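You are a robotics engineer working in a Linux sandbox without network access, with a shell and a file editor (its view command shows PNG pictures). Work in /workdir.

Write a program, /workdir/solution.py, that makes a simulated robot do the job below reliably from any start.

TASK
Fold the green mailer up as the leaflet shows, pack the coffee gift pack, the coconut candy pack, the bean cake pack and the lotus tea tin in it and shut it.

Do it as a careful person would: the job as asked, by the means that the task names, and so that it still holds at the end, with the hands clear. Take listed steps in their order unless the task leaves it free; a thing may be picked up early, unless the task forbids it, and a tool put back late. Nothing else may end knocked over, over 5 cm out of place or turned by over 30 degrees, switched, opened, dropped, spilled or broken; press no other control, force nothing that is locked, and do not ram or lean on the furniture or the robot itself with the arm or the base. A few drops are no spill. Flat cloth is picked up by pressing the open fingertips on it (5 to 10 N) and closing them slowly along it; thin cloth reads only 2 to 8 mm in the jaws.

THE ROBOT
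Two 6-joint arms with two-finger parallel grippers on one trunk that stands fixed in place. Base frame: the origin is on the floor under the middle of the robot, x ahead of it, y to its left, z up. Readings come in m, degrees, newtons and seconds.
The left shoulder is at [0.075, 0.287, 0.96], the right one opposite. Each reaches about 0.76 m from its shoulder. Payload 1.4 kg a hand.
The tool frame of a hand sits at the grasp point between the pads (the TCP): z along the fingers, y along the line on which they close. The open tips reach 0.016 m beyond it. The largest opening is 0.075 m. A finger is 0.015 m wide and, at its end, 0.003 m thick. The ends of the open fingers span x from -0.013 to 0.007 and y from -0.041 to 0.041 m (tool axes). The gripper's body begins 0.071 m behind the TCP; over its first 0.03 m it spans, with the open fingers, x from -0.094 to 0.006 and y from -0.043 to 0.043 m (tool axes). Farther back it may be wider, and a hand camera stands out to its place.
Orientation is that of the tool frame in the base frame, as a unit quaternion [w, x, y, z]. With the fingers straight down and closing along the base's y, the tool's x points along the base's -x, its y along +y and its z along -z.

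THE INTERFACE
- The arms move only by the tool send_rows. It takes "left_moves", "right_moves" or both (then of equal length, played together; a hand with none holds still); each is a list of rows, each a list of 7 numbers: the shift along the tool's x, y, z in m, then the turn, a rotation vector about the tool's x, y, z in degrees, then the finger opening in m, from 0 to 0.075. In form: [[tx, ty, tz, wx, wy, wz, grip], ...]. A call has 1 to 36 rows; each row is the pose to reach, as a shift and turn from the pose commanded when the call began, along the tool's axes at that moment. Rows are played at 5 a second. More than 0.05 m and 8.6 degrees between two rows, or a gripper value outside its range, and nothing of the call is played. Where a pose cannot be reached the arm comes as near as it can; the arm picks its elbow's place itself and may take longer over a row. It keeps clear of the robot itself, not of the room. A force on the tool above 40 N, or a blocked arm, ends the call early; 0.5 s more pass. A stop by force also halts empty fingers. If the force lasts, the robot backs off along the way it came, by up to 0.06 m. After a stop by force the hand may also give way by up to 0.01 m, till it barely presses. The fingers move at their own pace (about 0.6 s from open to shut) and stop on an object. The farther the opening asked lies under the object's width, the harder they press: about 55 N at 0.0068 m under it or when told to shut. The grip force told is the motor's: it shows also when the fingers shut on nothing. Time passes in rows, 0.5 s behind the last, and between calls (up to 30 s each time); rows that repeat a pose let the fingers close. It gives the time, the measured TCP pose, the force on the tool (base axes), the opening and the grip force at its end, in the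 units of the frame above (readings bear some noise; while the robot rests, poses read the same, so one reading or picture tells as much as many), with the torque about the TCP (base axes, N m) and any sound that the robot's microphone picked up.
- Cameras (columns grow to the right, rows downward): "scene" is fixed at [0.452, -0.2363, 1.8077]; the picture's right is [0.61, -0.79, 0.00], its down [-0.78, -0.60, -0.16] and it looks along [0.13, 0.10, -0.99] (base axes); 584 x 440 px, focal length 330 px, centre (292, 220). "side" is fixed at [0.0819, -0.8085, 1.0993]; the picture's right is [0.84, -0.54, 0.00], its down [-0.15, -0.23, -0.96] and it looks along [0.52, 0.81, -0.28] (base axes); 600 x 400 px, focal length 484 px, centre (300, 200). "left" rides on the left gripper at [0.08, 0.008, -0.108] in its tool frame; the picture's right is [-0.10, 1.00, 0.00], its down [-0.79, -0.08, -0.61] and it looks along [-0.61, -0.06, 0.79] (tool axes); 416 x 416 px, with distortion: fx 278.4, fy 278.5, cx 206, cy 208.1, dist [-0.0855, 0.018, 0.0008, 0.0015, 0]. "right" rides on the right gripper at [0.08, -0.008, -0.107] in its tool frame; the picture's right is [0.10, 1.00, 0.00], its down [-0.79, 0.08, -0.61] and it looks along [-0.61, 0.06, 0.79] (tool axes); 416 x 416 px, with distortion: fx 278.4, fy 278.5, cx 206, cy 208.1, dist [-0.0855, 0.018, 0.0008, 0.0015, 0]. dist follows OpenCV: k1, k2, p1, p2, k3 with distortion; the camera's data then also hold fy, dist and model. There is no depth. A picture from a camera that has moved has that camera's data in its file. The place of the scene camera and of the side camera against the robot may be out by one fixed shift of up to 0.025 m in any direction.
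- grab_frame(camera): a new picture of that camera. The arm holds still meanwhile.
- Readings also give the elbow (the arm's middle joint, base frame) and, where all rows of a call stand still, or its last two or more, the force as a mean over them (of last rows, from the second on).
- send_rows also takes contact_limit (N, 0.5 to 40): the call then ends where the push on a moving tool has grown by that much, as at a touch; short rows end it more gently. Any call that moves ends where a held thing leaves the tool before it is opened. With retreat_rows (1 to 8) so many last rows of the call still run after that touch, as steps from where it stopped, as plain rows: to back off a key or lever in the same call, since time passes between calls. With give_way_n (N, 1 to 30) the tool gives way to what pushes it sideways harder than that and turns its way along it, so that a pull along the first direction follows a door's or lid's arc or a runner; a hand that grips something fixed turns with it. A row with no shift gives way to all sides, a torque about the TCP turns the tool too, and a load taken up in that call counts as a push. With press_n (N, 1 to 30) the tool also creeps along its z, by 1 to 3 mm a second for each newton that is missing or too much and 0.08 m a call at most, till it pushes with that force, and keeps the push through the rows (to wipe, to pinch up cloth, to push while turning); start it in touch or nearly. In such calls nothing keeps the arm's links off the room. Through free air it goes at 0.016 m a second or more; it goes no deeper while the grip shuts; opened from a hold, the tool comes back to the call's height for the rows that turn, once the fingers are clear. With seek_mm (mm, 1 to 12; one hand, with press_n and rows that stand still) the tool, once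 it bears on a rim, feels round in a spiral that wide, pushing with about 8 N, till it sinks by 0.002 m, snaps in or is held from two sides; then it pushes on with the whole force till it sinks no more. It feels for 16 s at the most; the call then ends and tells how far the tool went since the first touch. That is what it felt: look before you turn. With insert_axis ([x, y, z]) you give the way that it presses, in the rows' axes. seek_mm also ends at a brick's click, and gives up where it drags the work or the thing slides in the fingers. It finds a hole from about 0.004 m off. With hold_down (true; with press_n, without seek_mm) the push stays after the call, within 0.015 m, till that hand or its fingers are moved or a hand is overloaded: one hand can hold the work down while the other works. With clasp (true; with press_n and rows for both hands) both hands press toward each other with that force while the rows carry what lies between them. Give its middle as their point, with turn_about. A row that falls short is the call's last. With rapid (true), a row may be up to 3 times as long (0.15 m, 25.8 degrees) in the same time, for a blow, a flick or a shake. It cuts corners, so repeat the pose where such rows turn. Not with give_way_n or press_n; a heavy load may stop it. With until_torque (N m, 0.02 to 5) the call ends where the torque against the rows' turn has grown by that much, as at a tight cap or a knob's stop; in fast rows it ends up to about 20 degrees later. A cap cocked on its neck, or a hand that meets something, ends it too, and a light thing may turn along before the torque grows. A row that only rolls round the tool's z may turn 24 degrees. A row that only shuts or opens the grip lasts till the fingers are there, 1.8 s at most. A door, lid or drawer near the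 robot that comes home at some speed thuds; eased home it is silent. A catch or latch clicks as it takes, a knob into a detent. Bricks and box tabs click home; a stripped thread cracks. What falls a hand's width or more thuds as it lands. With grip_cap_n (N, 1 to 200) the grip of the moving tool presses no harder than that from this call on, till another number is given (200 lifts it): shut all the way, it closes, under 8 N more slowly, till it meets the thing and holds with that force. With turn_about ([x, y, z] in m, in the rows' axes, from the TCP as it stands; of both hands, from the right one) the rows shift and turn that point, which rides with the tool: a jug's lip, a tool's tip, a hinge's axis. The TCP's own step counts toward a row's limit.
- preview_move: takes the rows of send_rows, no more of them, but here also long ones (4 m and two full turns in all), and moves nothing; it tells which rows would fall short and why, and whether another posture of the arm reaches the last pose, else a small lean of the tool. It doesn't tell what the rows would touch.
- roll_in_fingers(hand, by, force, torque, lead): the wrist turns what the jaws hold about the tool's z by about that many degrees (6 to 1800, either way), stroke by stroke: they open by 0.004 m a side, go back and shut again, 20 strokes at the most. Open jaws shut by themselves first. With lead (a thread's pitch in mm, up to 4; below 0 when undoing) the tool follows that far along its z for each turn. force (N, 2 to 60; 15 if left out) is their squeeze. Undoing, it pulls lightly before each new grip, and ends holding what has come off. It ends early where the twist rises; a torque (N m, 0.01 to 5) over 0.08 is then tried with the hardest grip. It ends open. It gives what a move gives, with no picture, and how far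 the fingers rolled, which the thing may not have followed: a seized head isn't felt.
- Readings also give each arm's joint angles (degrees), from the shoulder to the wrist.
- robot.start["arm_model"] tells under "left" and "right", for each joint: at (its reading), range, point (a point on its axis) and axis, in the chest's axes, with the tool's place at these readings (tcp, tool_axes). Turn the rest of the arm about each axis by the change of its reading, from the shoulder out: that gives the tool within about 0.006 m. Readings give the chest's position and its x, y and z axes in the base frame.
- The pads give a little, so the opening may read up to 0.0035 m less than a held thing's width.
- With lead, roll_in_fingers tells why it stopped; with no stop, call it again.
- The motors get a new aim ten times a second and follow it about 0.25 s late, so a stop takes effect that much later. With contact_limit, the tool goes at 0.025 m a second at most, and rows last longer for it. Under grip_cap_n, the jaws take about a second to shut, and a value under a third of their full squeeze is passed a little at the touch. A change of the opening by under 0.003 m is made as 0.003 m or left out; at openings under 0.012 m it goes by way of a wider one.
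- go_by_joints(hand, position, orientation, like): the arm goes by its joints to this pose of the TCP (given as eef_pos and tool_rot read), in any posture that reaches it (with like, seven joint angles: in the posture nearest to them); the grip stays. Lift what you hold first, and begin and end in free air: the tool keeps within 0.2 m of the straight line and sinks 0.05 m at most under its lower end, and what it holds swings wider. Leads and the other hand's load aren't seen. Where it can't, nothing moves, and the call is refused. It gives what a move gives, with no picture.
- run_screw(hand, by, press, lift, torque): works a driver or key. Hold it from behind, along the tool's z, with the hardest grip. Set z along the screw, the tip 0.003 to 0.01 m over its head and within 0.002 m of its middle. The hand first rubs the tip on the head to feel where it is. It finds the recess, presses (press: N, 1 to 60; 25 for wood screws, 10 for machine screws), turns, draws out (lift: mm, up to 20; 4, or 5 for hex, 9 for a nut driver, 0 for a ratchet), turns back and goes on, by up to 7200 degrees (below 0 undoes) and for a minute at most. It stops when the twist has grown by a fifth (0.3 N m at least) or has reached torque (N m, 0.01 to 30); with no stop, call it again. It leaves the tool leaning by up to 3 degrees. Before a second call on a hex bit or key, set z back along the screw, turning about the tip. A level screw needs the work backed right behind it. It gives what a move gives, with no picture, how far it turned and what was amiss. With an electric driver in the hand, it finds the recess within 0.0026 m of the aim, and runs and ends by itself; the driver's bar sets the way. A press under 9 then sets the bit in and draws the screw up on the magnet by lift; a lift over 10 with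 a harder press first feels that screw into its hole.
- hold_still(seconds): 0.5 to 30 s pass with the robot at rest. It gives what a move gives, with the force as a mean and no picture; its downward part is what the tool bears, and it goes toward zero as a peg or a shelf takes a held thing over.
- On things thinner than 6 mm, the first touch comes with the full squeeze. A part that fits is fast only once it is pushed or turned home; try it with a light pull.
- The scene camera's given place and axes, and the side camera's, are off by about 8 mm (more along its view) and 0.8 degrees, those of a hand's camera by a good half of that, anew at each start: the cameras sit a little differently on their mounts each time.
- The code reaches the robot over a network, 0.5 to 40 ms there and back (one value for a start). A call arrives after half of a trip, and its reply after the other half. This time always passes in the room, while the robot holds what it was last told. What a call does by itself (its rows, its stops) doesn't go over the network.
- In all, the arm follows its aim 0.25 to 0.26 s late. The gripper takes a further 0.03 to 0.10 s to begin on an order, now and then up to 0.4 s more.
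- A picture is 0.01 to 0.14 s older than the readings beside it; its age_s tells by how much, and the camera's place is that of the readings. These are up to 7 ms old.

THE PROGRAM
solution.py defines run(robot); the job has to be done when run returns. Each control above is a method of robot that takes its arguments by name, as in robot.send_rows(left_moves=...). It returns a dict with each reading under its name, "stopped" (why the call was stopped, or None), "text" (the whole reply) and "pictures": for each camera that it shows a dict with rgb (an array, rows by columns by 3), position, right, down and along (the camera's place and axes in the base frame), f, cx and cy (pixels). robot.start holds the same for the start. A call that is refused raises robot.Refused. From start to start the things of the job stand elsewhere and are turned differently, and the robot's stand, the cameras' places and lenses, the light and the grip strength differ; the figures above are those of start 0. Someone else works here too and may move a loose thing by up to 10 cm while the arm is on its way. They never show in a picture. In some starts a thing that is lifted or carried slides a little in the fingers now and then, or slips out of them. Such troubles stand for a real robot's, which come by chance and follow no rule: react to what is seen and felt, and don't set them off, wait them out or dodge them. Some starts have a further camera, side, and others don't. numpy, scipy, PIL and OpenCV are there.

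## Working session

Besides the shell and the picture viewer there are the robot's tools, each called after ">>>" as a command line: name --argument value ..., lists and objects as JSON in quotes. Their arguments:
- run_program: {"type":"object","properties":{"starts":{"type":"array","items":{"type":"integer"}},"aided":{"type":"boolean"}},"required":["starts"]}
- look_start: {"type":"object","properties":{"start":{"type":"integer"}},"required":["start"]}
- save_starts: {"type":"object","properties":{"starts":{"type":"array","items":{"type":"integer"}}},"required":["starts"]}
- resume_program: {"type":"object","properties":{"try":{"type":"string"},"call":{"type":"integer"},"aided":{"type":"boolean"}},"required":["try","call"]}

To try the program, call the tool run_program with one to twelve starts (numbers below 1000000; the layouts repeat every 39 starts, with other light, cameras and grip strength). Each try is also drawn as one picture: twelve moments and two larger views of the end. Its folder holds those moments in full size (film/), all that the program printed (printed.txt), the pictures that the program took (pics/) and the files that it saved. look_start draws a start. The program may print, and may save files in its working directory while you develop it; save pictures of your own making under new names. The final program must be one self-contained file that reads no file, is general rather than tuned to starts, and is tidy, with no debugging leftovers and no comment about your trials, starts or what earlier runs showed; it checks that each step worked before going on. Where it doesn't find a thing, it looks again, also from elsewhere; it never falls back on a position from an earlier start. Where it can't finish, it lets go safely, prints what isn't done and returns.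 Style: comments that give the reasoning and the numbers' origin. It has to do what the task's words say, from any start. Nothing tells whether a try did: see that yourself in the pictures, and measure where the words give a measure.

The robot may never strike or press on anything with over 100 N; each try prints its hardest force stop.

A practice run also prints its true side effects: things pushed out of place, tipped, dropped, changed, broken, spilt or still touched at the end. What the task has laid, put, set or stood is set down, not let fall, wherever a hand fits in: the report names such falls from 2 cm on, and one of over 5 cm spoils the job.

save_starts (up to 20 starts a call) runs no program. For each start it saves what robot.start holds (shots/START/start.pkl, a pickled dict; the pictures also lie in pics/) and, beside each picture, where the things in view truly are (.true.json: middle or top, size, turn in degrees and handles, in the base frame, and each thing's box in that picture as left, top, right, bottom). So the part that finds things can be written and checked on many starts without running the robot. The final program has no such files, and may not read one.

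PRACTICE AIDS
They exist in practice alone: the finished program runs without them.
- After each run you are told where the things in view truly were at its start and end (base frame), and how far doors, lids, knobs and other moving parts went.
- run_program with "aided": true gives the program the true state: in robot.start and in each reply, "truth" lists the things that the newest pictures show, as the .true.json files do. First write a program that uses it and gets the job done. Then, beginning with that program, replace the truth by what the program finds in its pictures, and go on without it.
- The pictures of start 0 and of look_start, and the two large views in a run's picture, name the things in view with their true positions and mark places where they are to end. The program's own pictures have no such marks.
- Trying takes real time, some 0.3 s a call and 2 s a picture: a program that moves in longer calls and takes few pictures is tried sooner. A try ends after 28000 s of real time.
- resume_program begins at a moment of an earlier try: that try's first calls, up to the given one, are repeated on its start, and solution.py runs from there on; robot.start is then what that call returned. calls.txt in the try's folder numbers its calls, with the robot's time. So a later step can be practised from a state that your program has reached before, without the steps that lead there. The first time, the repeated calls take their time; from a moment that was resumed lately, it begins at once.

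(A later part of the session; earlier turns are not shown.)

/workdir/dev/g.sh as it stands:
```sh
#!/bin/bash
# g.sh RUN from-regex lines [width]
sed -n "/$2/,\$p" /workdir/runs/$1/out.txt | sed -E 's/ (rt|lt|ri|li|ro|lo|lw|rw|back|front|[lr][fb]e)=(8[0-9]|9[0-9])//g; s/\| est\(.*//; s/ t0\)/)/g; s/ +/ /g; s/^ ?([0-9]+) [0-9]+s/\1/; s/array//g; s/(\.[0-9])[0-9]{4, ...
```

```bash
cd /workdir; cat src/f_fold.py | head -300
```

```text
# ---------------------------------------------------------------- folding

class Half:
    """Steps are written for the mailer's left half, worked by the left hand while the right one
    holds; this mirrors them for the other half."""

    def __init__(self, body, side):
        self.body, self.side, self.s = body, side, SIGN[side]
        self.worker, self.holder = body.arms[side], body.other(side)

    def aim(self, p, attitude, gap=0.0, force=(0, 0, 0), finger=0):
        """An aim in the mailer's frame. `finger` 1 or -1 picks the pad on that side of the tool's y."""
        place, mirror = self.body.mailer.place, np.array([1, self.s, 1])
        R = attitude if isinstance(attitude, np.ndarray) else lean(*attitude)
        R = place[:3, :3] @ (R * np.outer(mirror, mirror))
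        return Aim(apply(place, mirror * p), R, gap, place[:3, :3] @ (mirror * force),
                   TIP + (0, self.s * finger * gap / 2, 0))

    def reached(self, arm):
        """Where the point that an arm last aimed with now is, in the mailer's frame."""
        return apply(inverse(self.body.mailer.place), arm.here(arm.aim.tip).p) * (1, self.s, 1)

    def move(self, work=None, hold=None, **how):
        ways = {arm.side: way for arm, way in ((self.worker, work), (self.holder, hold)) if way}
        return self.body.move(**ways, **how)

    def travel(self, work=None, hold=None):
        for arm, aim in ((self.holder, hold), (self.worker, work)):
            if aim and not self.body.travel(**{arm.side: aim}):
                return False
        return True


def observe(body, **spreads):
    """Brings the mailer's place, and the creases named with their spreads, up to date by the scene
    camera. False if the picture shows it nowhere as expected."""
    picture = body.look('scene')
    fit = Fit([picture], body.mailer, place=(6, 2), folds=spreads)
    if not agrees(fit, 60):
        again = Fit([picture], search(picture, body.mailer, 130, range(-40, 41, 3)), place=(6, 2), folds=spreads)
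        fit = max(fit, again, key=merit)
    log('observe', fit.matched, fit.denied, '%.0f' % apart(fit.mailer.place, body.mailer.place))
    if merit(fit) > 15:
        body.mailer = fit.mailer
    return merit(fit) > 15


def confirm(body, complaint, before, after):
    """Takes on the creases `after`, unless card still shows where only those `before` would have it."""
    picture = body.look('scene')
    old, new = (picture.silhouette(body.mailer.but(folds)) for folds in (before, after))
    vacated = picture.evidence[old > cv2.dilate(new, np.ones((7, 7)))]
    log('confirm', complaint, (vacated > 0).sum(), (vacated < 0).sum(), vacated.size)
    if (vacated > 0).sum() > 60 + 2 * (vacated < 0).sum():
        raise Failed(complaint)
    body.mailer = body.mailer.but(after)


def survey(body):
    """Pictures of the box from the scene camera and from both hands, held before its front corners.
    From above alone, upright walls do not show well."""
    for side in SIGN:
        park(body, side)
    pictures = [body.look('scene')]
    for side, s in SIGN.items():
        arm, aims = body.arms[side], []
        for toward, distance in ((-55, 420), (-70, 420), (-45, 380), (-80, 380)):
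            R = lean(s * toward, 30, s * toward)
            back = R @ (distance * unit((-0.4, 0, 1)) + (80, 0, -124))
            aims.append(Aim(apply(body.mailer.place, (10, 0, 70)) - back, R, OPEN))
        with contextlib.suppress(Failed):       # a view that is out of reach is done without
            if body.travel(rest=1, **{side: max(aims, key=lambda aim: min(8, arm.solve(aim)[2]))}):
                pictures.append(body.look(side))
    keep(body, pictures)
    return pictures


def recognise(body, guesses=(), **spreads):
    """Fits the mailer to a survey, starting from what is expected and from these other guesses at its creases."""
    pictures = survey(body)
    fits = [Fit(pictures, body.mailer, place=(6, 2), folds=spreads)]
    for reach, turns in ((45, range(-9, 10, 3)), (150, range(-45, 46, 3))):
        fits += [Fit(pictures, search(pictures[0], body.mailer.but(guess), reach, turns), place=(6, 2), folds=spreads)
                 for guess in ({}, *guesses)]
        if merit(max(fits, key=merit)) > 0:
            break
    best = max(fits, key=merit)
    log('fits', *['%s:%d/%d' % (','.join('%.0f' % f.mailer.folds[k] for k in spreads), f.matched, f.denied) for f in fits[:9]])
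    if best.matched < 150 + 1.5 * best.denied:
        raise Failed('the mailer is nowhere to be seen in a shape that can be worked on')
    body.mailer = best.mailer
    return best


def withdraw(body):
    """Takes the force off the hands, sets down what they carry, lets go and parks them."""
    for side, arm in body.arms.items():
        arm.exact = False
        with contextlib.suppress(Failed):       # at the end of its reach a hand can still go by its joints
            here = arm.here()
            if np.linalg.norm(here.p - parking(side).p) > 60:
                body.move(**{side: [here]})
                if arm.gap_command == 0 and arm.gap > 30:
                    body.move(step=10, options={'contact_limit': 8}, **{side: [here.but((TABLE + 10 - here.p[2]) * UP)]})
                loose = arm.here().but(gap=min(OPEN, arm.gap + 16))
                body.move(options={'grip_cap_n': 200}, rest=3, **{side: [loose]})
                body.move(**{side: [loose.but(15 * UP - 45 * loose.R[:, 2])]})
    for side in SIGN:
        park(body, side)


def touch_down(aim, force):
    """Aims that bring a fingertip down on a spot and load it. The last millimetres go slowly,
    since a quicker landing is read as a blow."""
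    return [aim.but((0, 0, z)) for z in (8, 4.5, 2, 0)] + [aim.but(force=(0, 0, -1.5)), aim.but(force=(0, 0, -force))]


def drag(body, target):
    """Presses on two spots of the blank and drags them by up to 80 mm toward their places at the target."""
    start = body.mailer.place
    for x, tilt in itertools.product((np.clip(420 - start[0, 3], 0, 150), -40, -85), (32, 45)):
        spots = {side: np.array([x, 75 * s, CARD + 1]) for side, s in SIGN.items()}
        share = min(1, 80 / max(np.linalg.norm(apply(target, p) - apply(start, p)) for p in spots.values()))
        goal, ways = part_way(start, target, share), {}
        for side, p in spots.items():
            # Card grips the table about as well as the fingertips grip card: it follows by 70 %.
            way = apply(goal, p) - apply(start, p)
            way = way / 0.7 + 4 * unit(way)
            first = Aim(apply(start, p) - 0.15 * way, lean(-90 * SIGN[side], tilt, 0), 0)
            last, pull = first.but(way), 2.5 * (unit(way) - UP)
            ways[side] = [first.but(25 * UP), *touch_down(first, 2.5), first.but(force=pull), last.but(force=pull),
                          last.but(force=-2.5 * UP), last, last.but(25 * UP)]
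        if all(body.arms[side].solve(aim)[2] > 1 for side, way in ways.items() for aim in way):
            break
    for side, way in ways.items():
        body.travel(**{side: way[0]})
    if (body.move(**{side: way[1:-5] for side, way in ways.items()})
            and body.move(step=12, **{side: way[-5:-2] for side, way in ways.items()})):
        body.mailer.place = goal
    body.move(**{side: way[-2:] for side, way in ways.items()})


def square_up(body, target):
    for _ in range(8):
        off = inverse(target) @ body.mailer.place
        if abs(yaw_of(off)) < 2.5 and np.abs(off[:2, 3]).max() < 9:
            return
        drag(body, target)
        observe(body)
        check('slid')
    raise Failed('the blank does not slide square')


def press(half, p, attitude, gap=0.0, force=12):
    """The holding hand pins the card to the table with its fingertips."""
    spot = half.aim((*p, CARD + 1), attitude, gap)
    half.travel(hold=spot.but((0, 0, 28)))
    half.move(hold=touch_down(spot, force))


def let_go(half, away=(0, 0, 30)):
    light = half.holder.aim.but(force=(0, 0, 0))
    away = half.aim(away, (0, 0, 0)).p - half.body.mailer.place[:3, 3]
    half.move(hold=[light.but(force=-2 * UP), light, light.but(10 * UP), light.but(away)], step=25)


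def catch_edge(half, x, y, attitude, gap, push):
    """Nothing gets under a flap that lies flat on the table. So a finger is pressed against its cut
    edge, from outside along y, and takes it up by friction. Returns the finger's y and z at the touch."""
    def pad(y, z, inward=0.0, up=0.0):
        return half.aim((x, y, z), attitude, gap, (0, -inward, up), 1)

    half.travel(pad(y + 10, 30))
    half.move([pad(y + 10, z) for z in (9, 6, 4, 2)] + [pad(y + 10, 2, 0, -1)], rest=1)
    low = half.reached(half.worker)[2]
    # A tip that slides quickly over the table rises and misses the edge; one that starts up quickly loses it.
    half.move([pad(y + 9, low, 0, -1.5), pad(y + 2, low, 2, -1.5), pad(y, low, 4, -1.5), pad(y, low, push + 1, -1.5)],
              step=1.3, rest=1)
    y = half.reached(half.worker)[1]
    half.move([pad(y, low, push)], rest=1)
    half.move([pad(y, low + 5, push, 0.3)], step=1.25)
    check('edge y %.1f z %.1f' % (y, low))
    return y, low


def lift_wing(half):
    """Bends the lid's wing up far enough for its crease to keep a bend."""
    attitude, radius = (-13, 35, 0), 140 - WING_Y
    y, low = catch_edge(half, 180, 140, attitude, 60, 6)
    half.move([half.aim((180, y - radius + radius * cos(a), low + radius * sin(a)), attitude, 60,
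                        rot_x(0.6 * a) @ (0, -6, 1), 1) for a in range(10, 43, 4)], step=5)
    y, z = half.reached(half.worker)[1:]
    half.move([half.worker.aim.but(force=(0, 0, 0))]
              + [half.aim(p, attitude, 60, finger=1) for p in ((180, y + 15, z + 5), (180, 155, z + 15))], step=12)


def between(table, at):
    """Reads a row of numbers off a table {key: row} between its keys."""
    return tuple(np.interp(at, list(table), column) for column in zip(*table.values()))


def fork(half, angle, gap, finger=1, radius=110, y=75, force=(0, 0), at=None):
    """The working hand round the lid from its side. Finger 1 is the one behind the lid; the
    force is given toward the robot and downward."""
    roll, rise = between({0: (0, -10), 20: (5, -6), 50: (35, 5), 70: (62, 15), 85: (85, 20), 115: (115, 24),
                          135: (135, 30)}, angle)
    R = rot_y(-roll) @ rot_z(-rise) @ lean(-90, np.interp(angle, (0, 20, 50, 80), (66, 75, 82, 90)), 0)
    lid = rot_y(-angle)
    p = np.array([WALL_X, y, CARD / 2]) + lid @ (radius, 0, -finger * CARD / 2)
    return half.aim(p if at is None else at, R, gap, (-force[0], 0, -force[1]), finger)


def scoop_lid(half):
    """Gets a finger under the flat lid, by way of its wing, while the other hand pins the floor."""
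    press(half, (180, -40), (25, 35, 20), force=9)
    lift_wing(half)
    let_go(half)
    check('wing')
    press(half, (-10, -30), (30, 38, 60), force=10)
    half.travel(fork(half, 0, OPEN, at=(178, 160, 30)))
    half.move([fork(half, 0, OPEN, at=(178, y, z)) for y, z in ((155, 9), (150, 5.5), (145, 3.5))], step=12)
    half.move([fork(half, 0, OPEN, at=p) for p in ((178, 110, 3.5), (172, 75, 5))], step=6)
    check('under')


def raise_lid(half):
    """Brings the lid and the back wall upright from wherever they stand; the hand stays round the lid."""
    folds = half.body.mailer.folds
    first = 0 if folds['back'] < 15 else min(85, round(folds['back']))
    if first == 0:
        scoop_lid(half)
    else:
        if folds['front'] < 35:
            press(half, (-10, -30), (30, 38, 60), force=10)
        half.travel(fork(half, first, 60, 0, y=165))
        half.move([fork(half, first, 60, 0)])
    half.move([fork(half, a, np.interp(a, (20, 80), (OPEN, 20))) for a in (*range(first + 5, 90, 5), 90)], step=15)
    check('raised')
    confirm(half.body, 'the lid was not caught', {'back': 0}, {'back': 88, 'lid': 0})


def facing(forward, tilt):
    """Jaws that close along x, the fingertips swung forward and toward the middle; the camera is outside."""
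    return rot_y(-forward) @ lean(-90, tilt, -90)


def pinch(half, angle, gap=0, push=0, rise=28, y=72, radius=112):
    """The working hand square on the lid. It pushes along the lid, whose crease would buckle otherwise."""
    along = rot_y(-angle) @ (1, 0, 0)
    return half.aim((WALL_X, y, CARD / 2) + radius * along, rot_y(-angle) @ rot_z(-rise) @ lean(-90, 90, 0), gap, -push * along)


# A wall springs back by 40 % of its fold, so it has to go to 150 degrees to stay upright. From
# 135 on its ears bear on the side flaps. Angles, and the N mm they took in pressing trials:
OVER_FOLD = ((138, 330), (143, 600), (147, 950), (151, 1350))


def crease_back_wall(half):
    """Rolls the lid over with the far hand; the near one, which can push harder, presses the wall."""
    body, near = half.body, Half(half.body, half.holder.side)
    half.move([pinch(half, 90, 20)])
    half.move([pinch(half, 90)], rest=2)
    half.move([pinch(half, 90, push=6)])
    if half.holder.aim.force.any():
        let_go(half, (-20, -40, 50))
    park(body, near.side)
    rolled = [pinch(half, a).but(force=-6 * UP) for a in range(90, 136, 5)]
    half.move(rolled, step=15, rest=1)
    body.mailer.folds['back'] = 135
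    observe(body, back=3, lid=3)
    check('over')

    def on(angle, force=0.0, off=0.0):
        p = (WALL_X, 20, CARD / 2) + rot_y(-angle) @ (50, 0, -4.5 - off)
        return near.aim(p, facing(0, 22), 0, rot_y(-angle - 6) @ UP * force)

    near.travel(on(133, 0, 30))
    near.move([on(133, 0, 4), on(134, 2)], step=5)
    for angle, torque in OVER_FOLD:
        near.move([on(angle + 2, torque / 50)], step=3, rest=2)
        check('press %d' % angle)
    near.move([on(146, 10), on(138, 3), on(133, 0, 8), on(133, 0, 40)], step=10)
    near.move([near.worker.aim.but((0, -20 * half.s, 40))])
    park(body, near.side)
    half.move([aim.but(force=-2 * UP) for aim in rolled[::-1]], step=15)
    half.move([pinch(half, 90), pinch(half, 90, 25)], rest=2)
    body.mailer.folds['back'] = 88
    observe(body, back=4, lid=3)
    check('back')
    if body.mailer.folds['back'] < 74:
        raise Failed('the back wall does not stay up')


def front_grip(near, tilt, angle, gap=0, radius=44, down=0):
    """Jaws on the front wall, which stands at this angle to the table while the floor is tilted."""
    p = (WALL_X, 20, CARD / 2) + rot_y(tilt) @ (-2 * WALL_X, 0, 0) + rot_y(angle) @ (-radius, 0, 0)
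    return near.aim(p, facing(90 - angle, 22), gap, -down * UP)
```

```bash
cd /workdir; cat src/f_fold.py | tail -n +301; cat src/i_run.py
```

```text
def lift_front_wall(half, target):
    """The front wall lies flat and nothing gets under it. But with the back wall set, laying the lid
    back tips the floor up, and the near hand can pinch the front wall in the air. It then sets the
    box down at the target with that wall upright."""
    body, near = half.body, Half(half.body, half.holder.side)
    folds, tilt = body.mailer.folds, 0
    bent = folds['front'] if folds['front'] > 15 else 0
    half.move([pinch(half, 75, 25, rise=20)], step=10)
    if bent < 45:
        half.move([fork(half, a, 25, -1) for a in range(65, 24, -5)], step=10, rest=1)
        confirm(body, 'the floor does not tip up', {'back': 25}, {'floor': 56, 'back': 72, 'lid': 0})
        observe(body, floor=8, back=8, lid=2)
        tilt = body.mailer.folds['floor']
        check('tipped %.0f' % tilt)
    slope = tilt + bent
    seized = [front_grip(near, tilt, slope, gap, radius).but(R=front_grip(near, tilt, max(64, slope)).R)
              for gap, radius in ((OPEN, 95), (OPEN, 44), (0, 44))]
    near.travel(seized[0])
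    near.move(seized[1:2], rest=1)
    near.move(seized[2:], rest=3)
    check('gripped')
    if tilt:
        body.mailer.place = target
        lowering = ((0.8 * tilt, 66, 35), (0.6 * tilt, 68, 45), (0.45 * tilt, 72, 55), (0.27 * tilt, 76, 65), (8, 80, 72))
        near.move([front_grip(near, t, a) for t, a, _ in lowering], [fork(half, lid, 25, 0) for _, _, lid in lowering], step=12)
    near.move([front_grip(near, tilt and 3, 82), front_grip(near, 0, 85), front_grip(near, 0, 90, down=5)],
              [pinch(half, 75, 25, rise=20)], step=4, rest=1)
    body.mailer.folds.update(floor=0, back=78)
    body.mailer.place = body.mailer.place @ pose((near.reached(near.worker)[0] + WALL_X, 0, 0))
    check('landed')
    confirm(body, 'the front wall was not caught', {'front': 0}, {'front': 90})


def crease_front_wall(half):
    """The near hand, which has the wall in its jaws, presses it over; the far one holds the box by the lid."""
    near = Half(half.body, half.holder.side)
    radius = near.reached(near.worker)[2] - CARD / 2
    half.move([pinch(half, 75, rise=20)], rest=2)
    half.move([pinch(half, 75, push=7, rise=20)])
    near.move([front_grip(near, 0, a, 0, radius, 4) for a in (96, 102, 107)], step=6, rest=1)
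    check('rolled')

    def on(angle, force, forward=0, gap=40, off=0):
        """The pad that is nearer the robot, on the wall's outer face."""
        p = (-WALL_X, 20, CARD / 2) + rot_y(angle) @ (-radius - 2, 0, -CARD / 2 - off)
        return near.aim(p, facing(forward, 22), gap, rot_y(angle + 5) @ UP * force, -1)

    near.move([on(107, 4, -17, 0), on(112, 4.5, -16, 10), on(118, 5, -13, 22), on(126, 5, -8), on(134, 5.5)], step=3, rest=1)
    check('opened')
    for angle, torque in OVER_FOLD:
        near.move([on(angle + 2, torque / radius)], step=3, rest=2)
        check('press %d' % angle)
    near.move([on(146, 10), on(138, 4), on(125, 2), on(110, 1, gap=60), on(90, 0, gap=60, off=12)], step=10)
    near.move([near.worker.aim.but((0, 0, 45))])
    # Tipping the box has bent the back wall back by some degrees; going to 108 undoes that.
    half.move([pinch(half, a, rise=rise).but(force=-down * UP) for a, rise, down in
               ((76, 20, 5), (90, 24, 6), (100, 28, 6), (108, 28, 6))], step=12, rest=1)
    check('reset')
    half.move([pinch(half, 97).but(force=-2 * UP), pinch(half, 87, rise=20), pinch(half, 87, 50, rise=20)], rest=1)
    half.move([pinch(half, 87, 50, rise=20, y=165)])
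    half.body.mailer.folds.update(front=87, back=85)


def wall_grip(half, gap=0, down=0, z=38, tilt=0):
    """The holding hand on the top of the front wall; `tilt` tips the box about its back edge."""
    p = (WALL_X, -55, 0) + rot_y(tilt) @ (-2 * WALL_X, 0, z)
    return half.aim(p, rot_y(tilt - 2) @ lean(90, 46, 90), gap, -down * UP)


def hold_wall(half, down=10):
    """Pinched and pressed down, the box can neither slide nor turn."""
    half.travel(hold=wall_grip(half, 50, z=85))
    half.move(hold=[wall_grip(half, 50)])
    half.move(hold=[wall_grip(half)], rest=2)
    half.move(hold=[wall_grip(half, down=down)])


def release_wall(half):
    light = half.holder.aim.but(force=(0, 0, 0))
    half.move(hold=[light])
    half.move(hold=[light.but(gap=40)], rest=1)
    half.move(hold=[light.but((0, -20 * half.s, 55), gap=40)])


def fold_ear(half, end):
    """Sweeps the ear at the front (end -1) or back (1) in, and on to 168 degrees; it springs back to 88.
    The fingertips stay low, where they hardly tilt the wall; at the back less so, since a wall that
    leans lifts its ear."""
    name = f'{half.side} {"front" if end < 0 else "back"} ear'

    def behind(angle, push=0.0, z=15 if end < 0 else 22, off=0, attitude=None):
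        along, normal = np.array([-end * sin(angle), cos(angle), 0]), np.array([-end * cos(angle), -sin(angle), 0])
        p = (end * WALL_X, EAR_Y, z) + np.interp(angle, (20, 90), (41, 36)) * along - (4.5 + 2 * sin(angle) ** 2 + off) * normal
        forward = np.interp(angle, (0, 170), (14, -8)) if end < 0 else 25
        return half.aim(p, attitude or facing(forward, 38), 0, push * normal)

    if end < 0:
        half.travel(behind(-35, z=65))
        half.move([behind(-35)], step=15)
        first = -30
    else:
        # The lid's wing hangs over this ear: a flatter hand has to bring it out from under it first.
        def flat(angle, push=0.0):
            return behind(angle, push, attitude=(np.interp(angle, (20, 85), (-84, -66)), 52, np.interp(angle, (20, 85), (0, 24))))
        out = np.array([0, 35 * half.s, 10])
        half.travel(flat(-35).but(out))
        half.move([flat(-35)], step=15)
        half.move([flat(a, np.interp(a, (0, 30), (0, 1.5))) for a in (*range(-30, 101, 10), 105)], step=8, rest=1)
        check('stroke')
        half.move([flat(50), flat(50).but(2 * out)], step=20)
        half.body.mailer.folds[name] = 55
        half.travel(behind(38, z=32).but(out))
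        half.move([behind(38).but(out / 2), behind(42)], step=12)
        first = 50
    half.move([behind(a, np.interp(a, (0, 30), (0, 1.5))) for a in (*range(first, 161, 10), 168)], step=8, rest=1)
    check('ear')
    half.move([behind(a, off=3) for a in range(150, 89, -20)] + [behind(105, off=22, z=40).but((-end * 10, 0, 0))], step=15)
    half.body.mailer.folds[name] = 88


def sideways(angle, rise=22):
    """Jaws round a panel that leans this far toward the robot, with the hand beside the box."""
    return rot_y(-90 - angle) @ rot_z(-rise) @ lean(-90, 90, 0)


def against(half, aims, **how):
    """The holding hand answers the working hand's sideways push, so the box stays where it is."""
    grip = half.holder.aim
    return half.move(aims, [grip.but(force=(*-aim.force[:2], grip.force[2])) for aim in aims], **how)


def flatten_wing(half):
    """Bends a wing back that stands forward, where the side flap and the goods would catch on it."""
    def before(angle, push=0.0, out=0):
        along, normal = np.array([-sin(angle), cos(angle), 0]), np.array([cos(angle), sin(angle), 0])
        return half.aim((WALL_X, WING_Y + out, 108) + 37 * along - 5 * normal, sideways(0), 0, push * normal)

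    folds, grip = half.body.mailer.folds, half.holder.aim
    bent = round(folds[half.side + ' wing'])
    if bent > 3:
        last = -20 - bent // 2
        half.travel(before(bent + 25).but(-45 * before(0).R[:, 2]))
        half.move([before(bent + 25)], step=15)
        against(half, [before(a, np.interp(a, (bent - 15, bent), (2.4, 0))) for a in (*range(bent + 10, last, -10), last)],
                step=6, rest=1)
        check('wing back')
        half.move([before(-5), before(15), before(15, out=45)], [grip], step=12)
        folds[half.side + ' wing'] = 0


def side_jaws(half, y, z, tilt, gap=0.0, force=(0, 0), forward=15):
    """The tip of the inner finger at a side wall; the hand leans forward too, to stay clear of the lid."""
    return half.aim((-20, y, z), rot_y(-forward) @ lean(-90, tilt, 0), gap, (0, *force), -1)


def raise_side(half, hold):
    """Tipping the box takes the flat side flap off the table, so the fingers can get under it.
    hold(tilt, down) is the aim of the other hand, which has the box in its jaws."""
    def under(angle, radius=None):
        radius = radius or np.interp(angle, (34, 90), (102, 106))
        return side_jaws(half, SIDE_Y + radius * cos(angle) + 4 * sin(angle), radius * sin(angle) + 1,
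                         np.interp(angle, (20, 90), (45, 30)), force=(-0.6 * sin(angle), 0.6 * cos(angle)))

    outer = half.side + ' outer'
    if half.body.mailer.folds[outer] > 20:      # it has been up before and stands off the table
        half.travel(side_jaws(half, 235, 40, 60))
        half.move([side_jaws(half, 200, 14, 62), under(18, 50).but(R=side_jaws(half, 0, 0, 62).R)], [hold(0, 10)], step=10)
        half.move([under(a, 50) for a in range(45, 91, 9)] + [under(90, 66)], step=8)
        return
    half.travel(side_jaws(half, 243, 30, 45))
    half.move(hold=[hold(0, 0)])
    half.move([side_jaws(half, 238, 8, 47)], [hold(t, 0) for t in (5, 10, 15)], step=10, rest=1)
    check('tipped')
    half.move([side_jaws(half, 216, 7, 47), under(9), under(14)], step=6)
    check('under')
    half.move([under(18), under(22), under(26)], [hold(t, 0) for t in (10, 5, 0)], step=10)
    half.move(hold=[hold(0, 10)])
    half.move([under(a) for a in range(34, 91, 8)], step=12)
    check('%s up' % half.side)
    confirm(half.body, f'the {half.side} side flap was not caught', {outer: 0}, {outer: 90})


# How a side wall and its ears stand once the tabs are in their slots.
LOCKED = {'outer': 89.5, 'top': 81, 'inner': 98.5, 'front ear': 89.5, 'back ear': 89.5}


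def roll_side(half):
    """Rolls the inner wall over the ears and works its tabs into their slots, till they click."""
    def over(angle):
        """The inner wall is this far from upright. The outer finger stays behind the outer wall."""
        radius, tilt = np.interp(angle, (0, 90), (42, 36)), np.interp(angle, (90, 120, 145, 160), (30, 20, 10, 0))
        normal = np.array([-cos(angle), -sin(angle)])
        y, z = (np.interp(angle, (0, 110), (SIDE_Y, 96.5)), 60) + radius * np.array([-sin(angle), cos(angle)]) - 3 * normal
        outside = SIDE_Y + np.interp(angle, (0, 40, 110, 160), (2, 12, 12, 4))
        force = np.interp(angle, (60, 120), (1.3, 2.5)) * normal * (angle < 100, 1)
        return side_jaws(half, y, z, tilt, max(0, outside - y) / cos(tilt), force, np.interp(angle, (100, 160), (15, 25)))

    def jaws(y, z, tilt, gap=0.0, down=0):
        return side_jaws(half, y, z, tilt, gap, (0, -down), 25)

    half.move([over(a) for a in range(10, 161, 10)], step=7)
    check('%s over' % half.side)
    # The tabs now stand on the floor, 20 degrees short. To pass over it the inner wall must rise by
    # 3 mm, and then sink by as much into the slots. Shut jaws that roll shift it against the outer wall so.
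    clicks, firm, full = half.body.clicks, {'grip_cap_n': 25}, {'grip_cap_n': 200}
    for _ in range(3):
        half.move([jaws(82, 30, -20, 34)], swing=4, rest=1, options=full)
        half.move([jaws(84, 30, -20)], rest=3, options=firm)
        half.move([jaws(90, 31, -10), jaws(94, 31, 0), jaws(95, 31, 4)], swing=3, rest=1)
        check('rolled gap %.1f' % half.worker.gap)
        if half.worker.gap < 12:
            half.move([jaws(93, 31, 2, 13)], rest=1, options=full)
            half.move([jaws(94, 31, 2)], rest=3, options=firm)
            half.move([jaws(95, 29, -20, down=4)], swing=3, rest=2)
            check('down gap %.1f' % half.worker.gap)
        if half.body.clicks > clicks:
            break
    half.move([jaws(80, 31, 0, 40)], rest=1, options=full)
    half.move([jaws(80, 85, 0, 40)])
    check('side')
    half.body.mailer.folds.update({f'{half.side} {name}': angle for name, angle in LOCKED.items()}, front=89.5, back=89.5)
    if half.body.clicks == clicks:
        raise Failed(f'the tabs of the {half.side} side do not click')
    half.body.locked.add(half.side)


def fold_side(half):
    """The first side is folded while the other hand holds the lid upright: a back wall that leans
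    lifts its ear into the way. After that the finished side keeps the wall up."""
    other = Half(half.body, half.holder.side)

    def by_lid(tilt, down, gap=0, y=72):
        return pinch(other, np.interp(tilt, (0, 5, 15), (90, 71, 60)), gap, down, rise=14, y=y)

    if half.body.locked:
        hold_wall(half)
        flatten_wing(half)
        raise_side(half, lambda tilt, down: wall_grip(half, 0, down, tilt=tilt))
        roll_side(half)
        release_wall(half)
        return
    other.travel(by_lid(3, 0, 50, 165))
    other.move([by_lid(3, 0, 50)])
    other.move([by_lid(3, 0)], rest=2)
    half.body.mailer.folds['back'] = 88
    if half.body.mailer.folds[half.side + ' wing'] > 3:
        other.move([by_lid(0, 8)])
        flatten_wing(half)
    raise_side(half, by_lid)
    roll_side(half)
    other.move([by_lid(0, 0), by_lid(1, 0), by_lid(1, 0, 50)], rest=1)
    other.move([by_lid(1, 0, 50, 165)])
    check('first side')


# ---------------------------------------------------------------- the job

def halves(body):
    """The half of the hand that is farther from the mailer, and that of the nearer one."""
    return [Half(body, side) for side in sorted(SIGN, key=lambda side: SIGN[side] * body.mailer.place[1, 3])]


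def work_place(y):
    """Nearer than this the hands meet the deck, and farther out the far one cannot reach."""
    return on_table(398 - abs(y) / 11, y, 0)


def lay_out(body):
    """Slides the blank square, midway between the goods on its left and on its right."""
    picture, y = body.look('scene'), body.mailer.place[1, 3]
    places = {name: spot(picture, name, (430, -30), (250, 560), body.mailer) for name in SIZES}
    ends = [place[1, 3] + s * SIZES[name][0] / 2 for name, place in places.items() if place is not None for s in (-1, 1)]
    left = min([end for end in ends if end > y], default=y + 290)
    right = max([end for end in ends if end < y], default=y - 290)
    log('goods', {k[:4]: None if v is None else v[:2, 3] for k, v in places.items()}, left, right)
    square_up(body, work_place(np.clip((left + right) / 2, -145, 145)))
    park(body)
    observe(body)


def raise_walls(body):
    if body.mailer.folds['back'] < 15:
        park(body)
        lay_out(body)
    far, _ = halves(body)
    target = work_place(body.mailer.place[1, 3])
    raise_lid(far)
    crease_back_wall(far)
    lift_front_wall(far, target)
    crease_front_wall(far)


def walls_stand(body):
    guesses = [{'floor': 0, 'lid': 0, 'front': front, 'back': back}
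               for front, back in ((0, 0), (0, 30), (0, 58), (0, 85), (45, 85), (87, 85))]
    recognise(body, guesses, front=6, back=6, lid=5)
    return body.mailer.folds['front'] > 72 and body.mailer.folds['back'] > 68


EARS = {(side, end): f'{side} {name} ear' for side in SIGN for end, name in ((1, 'back'), (-1, 'front'))}


def fold_ears(body):
    for half in halves(body)[::-1]:
        ends = [end for end in (1, -1) if body.mailer.folds[EARS[half.side, end]] < 65]
        if ends:
            hold_wall(half)
            for end in ends:
                fold_ear(half, end)
            release_wall(half)


def see_wings(body, fit):
    body.mailer.folds.update({side + ' wing': flap_angle(fit, side + ' wing')[0] for side in SIGN})


def ears_in(body):
    """A flat front ear shows poorly, so an ear that is not clear (under 0.42) is swept once more."""
    fit = recognise(body, front=5, back=5, lid=4)
    for name in EARS.values():
        angle, clarity = flap_angle(fit, name)
        log('  ', name, angle, '%.2f' % clarity)
        body.mailer.folds[name] = angle if clarity > 0.42 or body.round else 0
    see_wings(body, fit)
    return all(body.mailer.folds[name] >= 65 for name in EARS.values())


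def close_sides(body):
    for half in halves(body)[::-1]:
        if half.side not in body.locked:
            fold_side(half)


def sides_locked(body):
    guesses = [{'floor': 0, f'{side} outer': outer, f'{side} top': top, f'{side} inner': inner}
               for side in SIGN if side not in body.locked for outer, top, inner in ((0, 0, 0), (40, 0, 0), (45, 50, 60))]
    see_wings(body, recognise(body, guesses, lid=3))
    return len(body.locked) == 2


# The leaflet's steps: a round of work, the look that tells whether the step is done, and the most rounds.
STEPS = {'front and back wall up': (raise_walls, walls_stand, 4),
         'ears in': (fold_ears, ears_in, 4),
         'side walls locked': (close_sides, sides_locked, 4),
         'the four things packed': (pack, all_packed, 20),
         'wings and tuck folded': (crease_lid, lid_creased, 6),
         'lid shut': (shut_lid, lid_shut, 5)}


def achieve(body, work, done, rounds):
    """Works at a step till it is seen to be done. Each round starts from what the last look showed."""
    body.setbacks = 0
    for body.round in range(rounds):
        try:
            work(body)
        except Failed as setback:
            print(f'Setback: {setback}.')
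            log('SETBACK', setback)
            body.setbacks += 1
            withdraw(body)
        if done(body):
            return
    raise Failed('the step does not work out')


def run(robot):
    body, left = Body(robot), list(STEPS)
    try:
        calibrate(body)
        for step in STEPS.values():
            achieve(body, *step)
            left.pop(0)
        park(body)
        print('The mailer is folded, packed and shut.')
    except Failed as failure:
        with contextlib.suppress(Failed):
            withdraw(body)
        print(f'Stopped: {failure}. Not done: {", ".join(left) or "hands parked"}.')
```

```bash
cd /workdir; grep -n "def parking" -A22 src/*.py; dev/g.sh 091_start55 'goods' 90 200
```

```text
src/e_cal.py:4:def parking(side):
src/e_cal.py-5-    """Out of the scene camera's way, and still over the work table."""
src/e_cal.py-6-    s = SIGN[side]
src/e_cal.py-7-    return Aim((250, s * 470, 950), lean(s * 45, 10, s * 35), OPEN)
src/e_cal.py-8-
src/e_cal.py-9-
src/e_cal.py-10-def park(body, *sides):
src/e_cal.py-11-    for _ in range(3):
src/e_cal.py-12-        if body.travel(**{side: parking(side) for side in sides or SIGN}):
src/e_cal.py-13-            return
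src/e_cal.py-14-    raise Failed('the hands cannot get clear of the work')
src/e_cal.py-15-
src/e_cal.py-16-
src/e_cal.py-17-def agrees(fit, least):
src/e_cal.py-18-    return fit.matched >= least and fit.denied <= 0.15 * fit.matched
src/e_cal.py-19-
src/e_cal.py-20-
src/e_cal.py-21-def merit(fit):
src/e_cal.py-22-    return fit.matched - 4 * fit.denied
src/e_cal.py-23-
src/e_cal.py-24-
src/e_cal.py-25-def apart(a, b):
src/e_cal.py-26-    """How far the blank's ends are from each other in two places."""
goods {'coff': ([446., 262.]), 'coco': ([ 436., -404.]), 'bean': ([558., 232.]), 'lotu': ([ 546., -388.])} 204.0 -367.0
observe 171 1 48
56 slid | l[-35 76 29] r[ 1 -71 30] | box(397 -83 0 y-11) 
observe 150 1 26
63 slid | l[16 79 29] r[ 45 -70 31] | box(391 -81 1 y-6) 
observe 172 0 12
70 slid | l[29 76 30] r[ 45 -74 30] | box(392 -80 0 y-3) 
observe 176 0 1
77 slid | l[28 75 30] r[ 37 -75 30] | box(395 -83 0 y0) 
observe 318 0 0
87 edge y 137.9 z 4.2 | l[177 137 7] r[183 -40 7] | lw=3 box(396 -84 1 y0) 
91 wing | l[177 156 40] r[181 -39 34] | lw=8 box(396 -84 1 y0) 
97 under | l[178 85 3] r[ -8 -29 7] | lw=22 back=3 box(398 -83 0 y-1) 
99 raised | l[ 67 81 108] r[ -8 -29 7] | lw=11 lid=7 box(398 -83 0 y-1) 
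confirm the lid was not caught 0 6119 6140
observe 273 0 4
108 over | l[-23 76 81] | lw=3 lid=1 lbe=-1 back=135 box(399 -84 0 y0) 
118 press 151 | l[-30 76 73] r[ 16 -21 31] | lw=2 back=146 lid=-12 lbe=-23 rbe=-23 box(397 -84 0 y-1) 
observe 173 0 6
125 back | l[ 57 76 120] | lw=7 lbe=-8 lfe=1 box(400 -89 0 y0) 
confirm the floor does not tip up 0 799 2026
observe 363 1 4
130 tipped 56 | l[152 74 49] | lw=10 lbe=-4 back=71 lfe=1 box(429 -89 49 y0 t56) 
134 gripped | l[152 74 49] r[-29 -20 132] | lw=10 front=6 lbe=-2 back=72 box(426 -89 48 y0 t57) 
137 landed | l[ 78 73 107] r[-56 -18 44] | lw=10 lbe=-5 box(403 -82 1 y1) 
confirm the front wall was not caught 0 86 1457
142 rolled | l[ 83 71 106] r[-45 -19 42] | lw=3 front=106 lid=-1 lbe=-5 back=75 rbe=-5 box(401 -82 0 y0) 
144 opened | l[ 83 71 106] r[-29 -21 33] | lw=3 front=134 back=75 lid=-1 lbe=-5 rbe=-5 box(402 -82 0 y1) 
152 press 151 | l[ 83 71 106] r[-24 -18 24] | lw=3 front=150 back=75 lbe=-5 rfe=-29 rbe=-5 box(402 -82 0 y1) 
156 reset | l[ 26 71 112] r[-83 -20 92] | lw=4 lid=3 lbe=-5 tf=-6 back=103 rfe=-12 lfe=-12 box(401 -79 3 y2 t2) 
fits 86,84,3:886/34 86,84,3:876/30 -0,1,-0:127/558 0,22,-8:100/570 -0,83,4:575/54 0,84,3:595/40 70,83,3:868/20 86,84,3:875/30
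169 raised | l[ 59 75 111] r[-107 -157 264] | lw=7 lid=1 lbe=-5 tf=-1 lfe=-12 box(398 -88 0 y2) 
confirm the lid was not caught 0 6158 6175
observe 267 1 6
177 over | l[-26 68 81] | lw=3 lfe=-12 lid=-2 lbe=-7 tf=-1 back=138 box(402 -87 0 y-1) 
187 press 151 | l[-31 69 73] r[ 15 -21 32] | lw=2 back=148 lid=-14 lfe=-12 lbe=-27 rbe=-27 tf=-1 box(402 -87 0 y-1) 
observe 692 10 7
194 back | l[ 51 71 118] | lw=7 lbe=-11 tf=-1 lfe=-12 box(405 -85 0 y-1) 
199 gripped | l[ 86 72 109] r[-71 -21 43] | lw=7 front=69 lbe=-11 rfe=-12 tf=-1 back=76 lfe=-12 box(408 -85 1 y-1) 
201 landed | l[ 85 72 109] r[-57 -19 45] | lw=7 lbe=-11 rfe=-12 tf=-1 back=76 lfe=-12 box(408 -84 0 y-1) 
confirm the front wall was not caught 0 234 1472
206 rolled | l[ 85 71 111] r[-44 -19 43] | lw=3 front=107 lbe=-11 rfe=-12 back=74 tf=-1 rbe=-11 box(408 -84 0 y-1) 
208 opened | l[ 85 71 110] r[-25 -22 31] | lw=3 front=140 back=74 lbe=-11 rfe=-12 tf=-2 rbe=-11 box(408 -84 0 y-1) 
216 press 151 | l[ 85 71 110] r[-22 -19 24] | lw=3 front=152 back=75 lbe=-11 rfe=-38 tf=-2 rbe=-11 box(408 -84 0 y-1) 
220 reset | l[ 25 71 112] r[-84 -20 93] | lw=4 lid=4 lbe=-11 tf=-8 back=103 rfe=-18 lfe=-18 box(406 -84 1 y0) 
fits 90,85,4:1178/83 90,85,4:1199/80 0,4,-5:109/598 0,20,-7:102/574 0,85,4:710/138 0,85,4:892/132 69,85,4:1140/187 90,85,4:1199/80
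230 == front and back wall up | l[-110 170 266] r[-110 -153 263] | lw=7 tf=-1 rfe=-18 lfe=-18 box(414 -94 0 y0) 
 est {'back': 85, 'lid': 4}
238 stroke | l[-58 54 38] r[ 19 -95 23] | rbe=102 lfe=-18 rfe=-18 box(416 -95 1 y-1) 
243 ear | l[-58 54 38] r[ 51 -66 26] | rbe=166 lfe=-18 back=73 rfe=-18 box(416 -94 0 y0) 
248 ear | l[-58 54 38] r[-47 -68 15] | rfe=169 lfe=-18 back=73 box(416 -94 1 y0) 
260 stroke | l[22 95 25] r[-58 -54 38] | lbe=103 lfe=-18 lw=7 box(414 -94 0 y0) 
265 ear | l[49 66 26] r[-58 -54 38] | lbe=168 back=73 lw=7 box(414 -94 0 y0) 
270 ear | l[-50 68 13] r[-58 -54 38] | lfe=169 box(414 -94 1 y0) 
fits 90,86,5:711/194 90,86,5:712/195 90,86,5:712/195
 left back ear 87 0.52
 left front ear 87 0.58
 right back ear 84 0.53
 right front ear 90 0.55
282 == ears in | l[-105 161 264] r[-103 -163 263] | lw=7 tf=-1 box(415 -93 0 y0) 
 est {'back': 86, 'lid': 5, 'left front ear': 87, 'left back ear': 87, 'left wing': 93, 'right back ear': 84, 'right wing': 75}
290 wing back | l[ 56 70 116] r[ 83 -115 110] | lw=3 rw=-54 lid=1 tf=-1 box(416 -94 1 y0) 
SETBACK the right hand cannot reach where it is needed
fits 5:664/255 -11:790/190 -11:790/190 -11:655/299 -11:642/386 -11:790/190 -11:647/318 -11:644/390
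SETBACK the right hand cannot reach where it is needed
fits -2:834/77 -2:834/77 -2:834/77 -2:698/199 -2:673/297 -2:834/77 -2:706/183 -2:720/282
SETBACK the right hand cannot reach where it is needed
fits 1:1194/76 1:1195/76 1:1195/76 1:1121/208 1:1015/300 1:1195/76 1:1147/167 1:1157/285
SETBACK the right hand cannot reach where it is needed
fits 1:1204/80 1:1205/81 1:1205/81 1:1103/242 1:1067/304 1:1205/81 1:1129/148 1:1151/253
 achieve(b,*step);G['show goods']=i>=4
 File "solution.py", line 2148, in achieve
 raise Failed('the step does not work out')
<run_path>.Failed: the step does not work out

end: calls 371 pics 108 clock 609.0 real 1032
```

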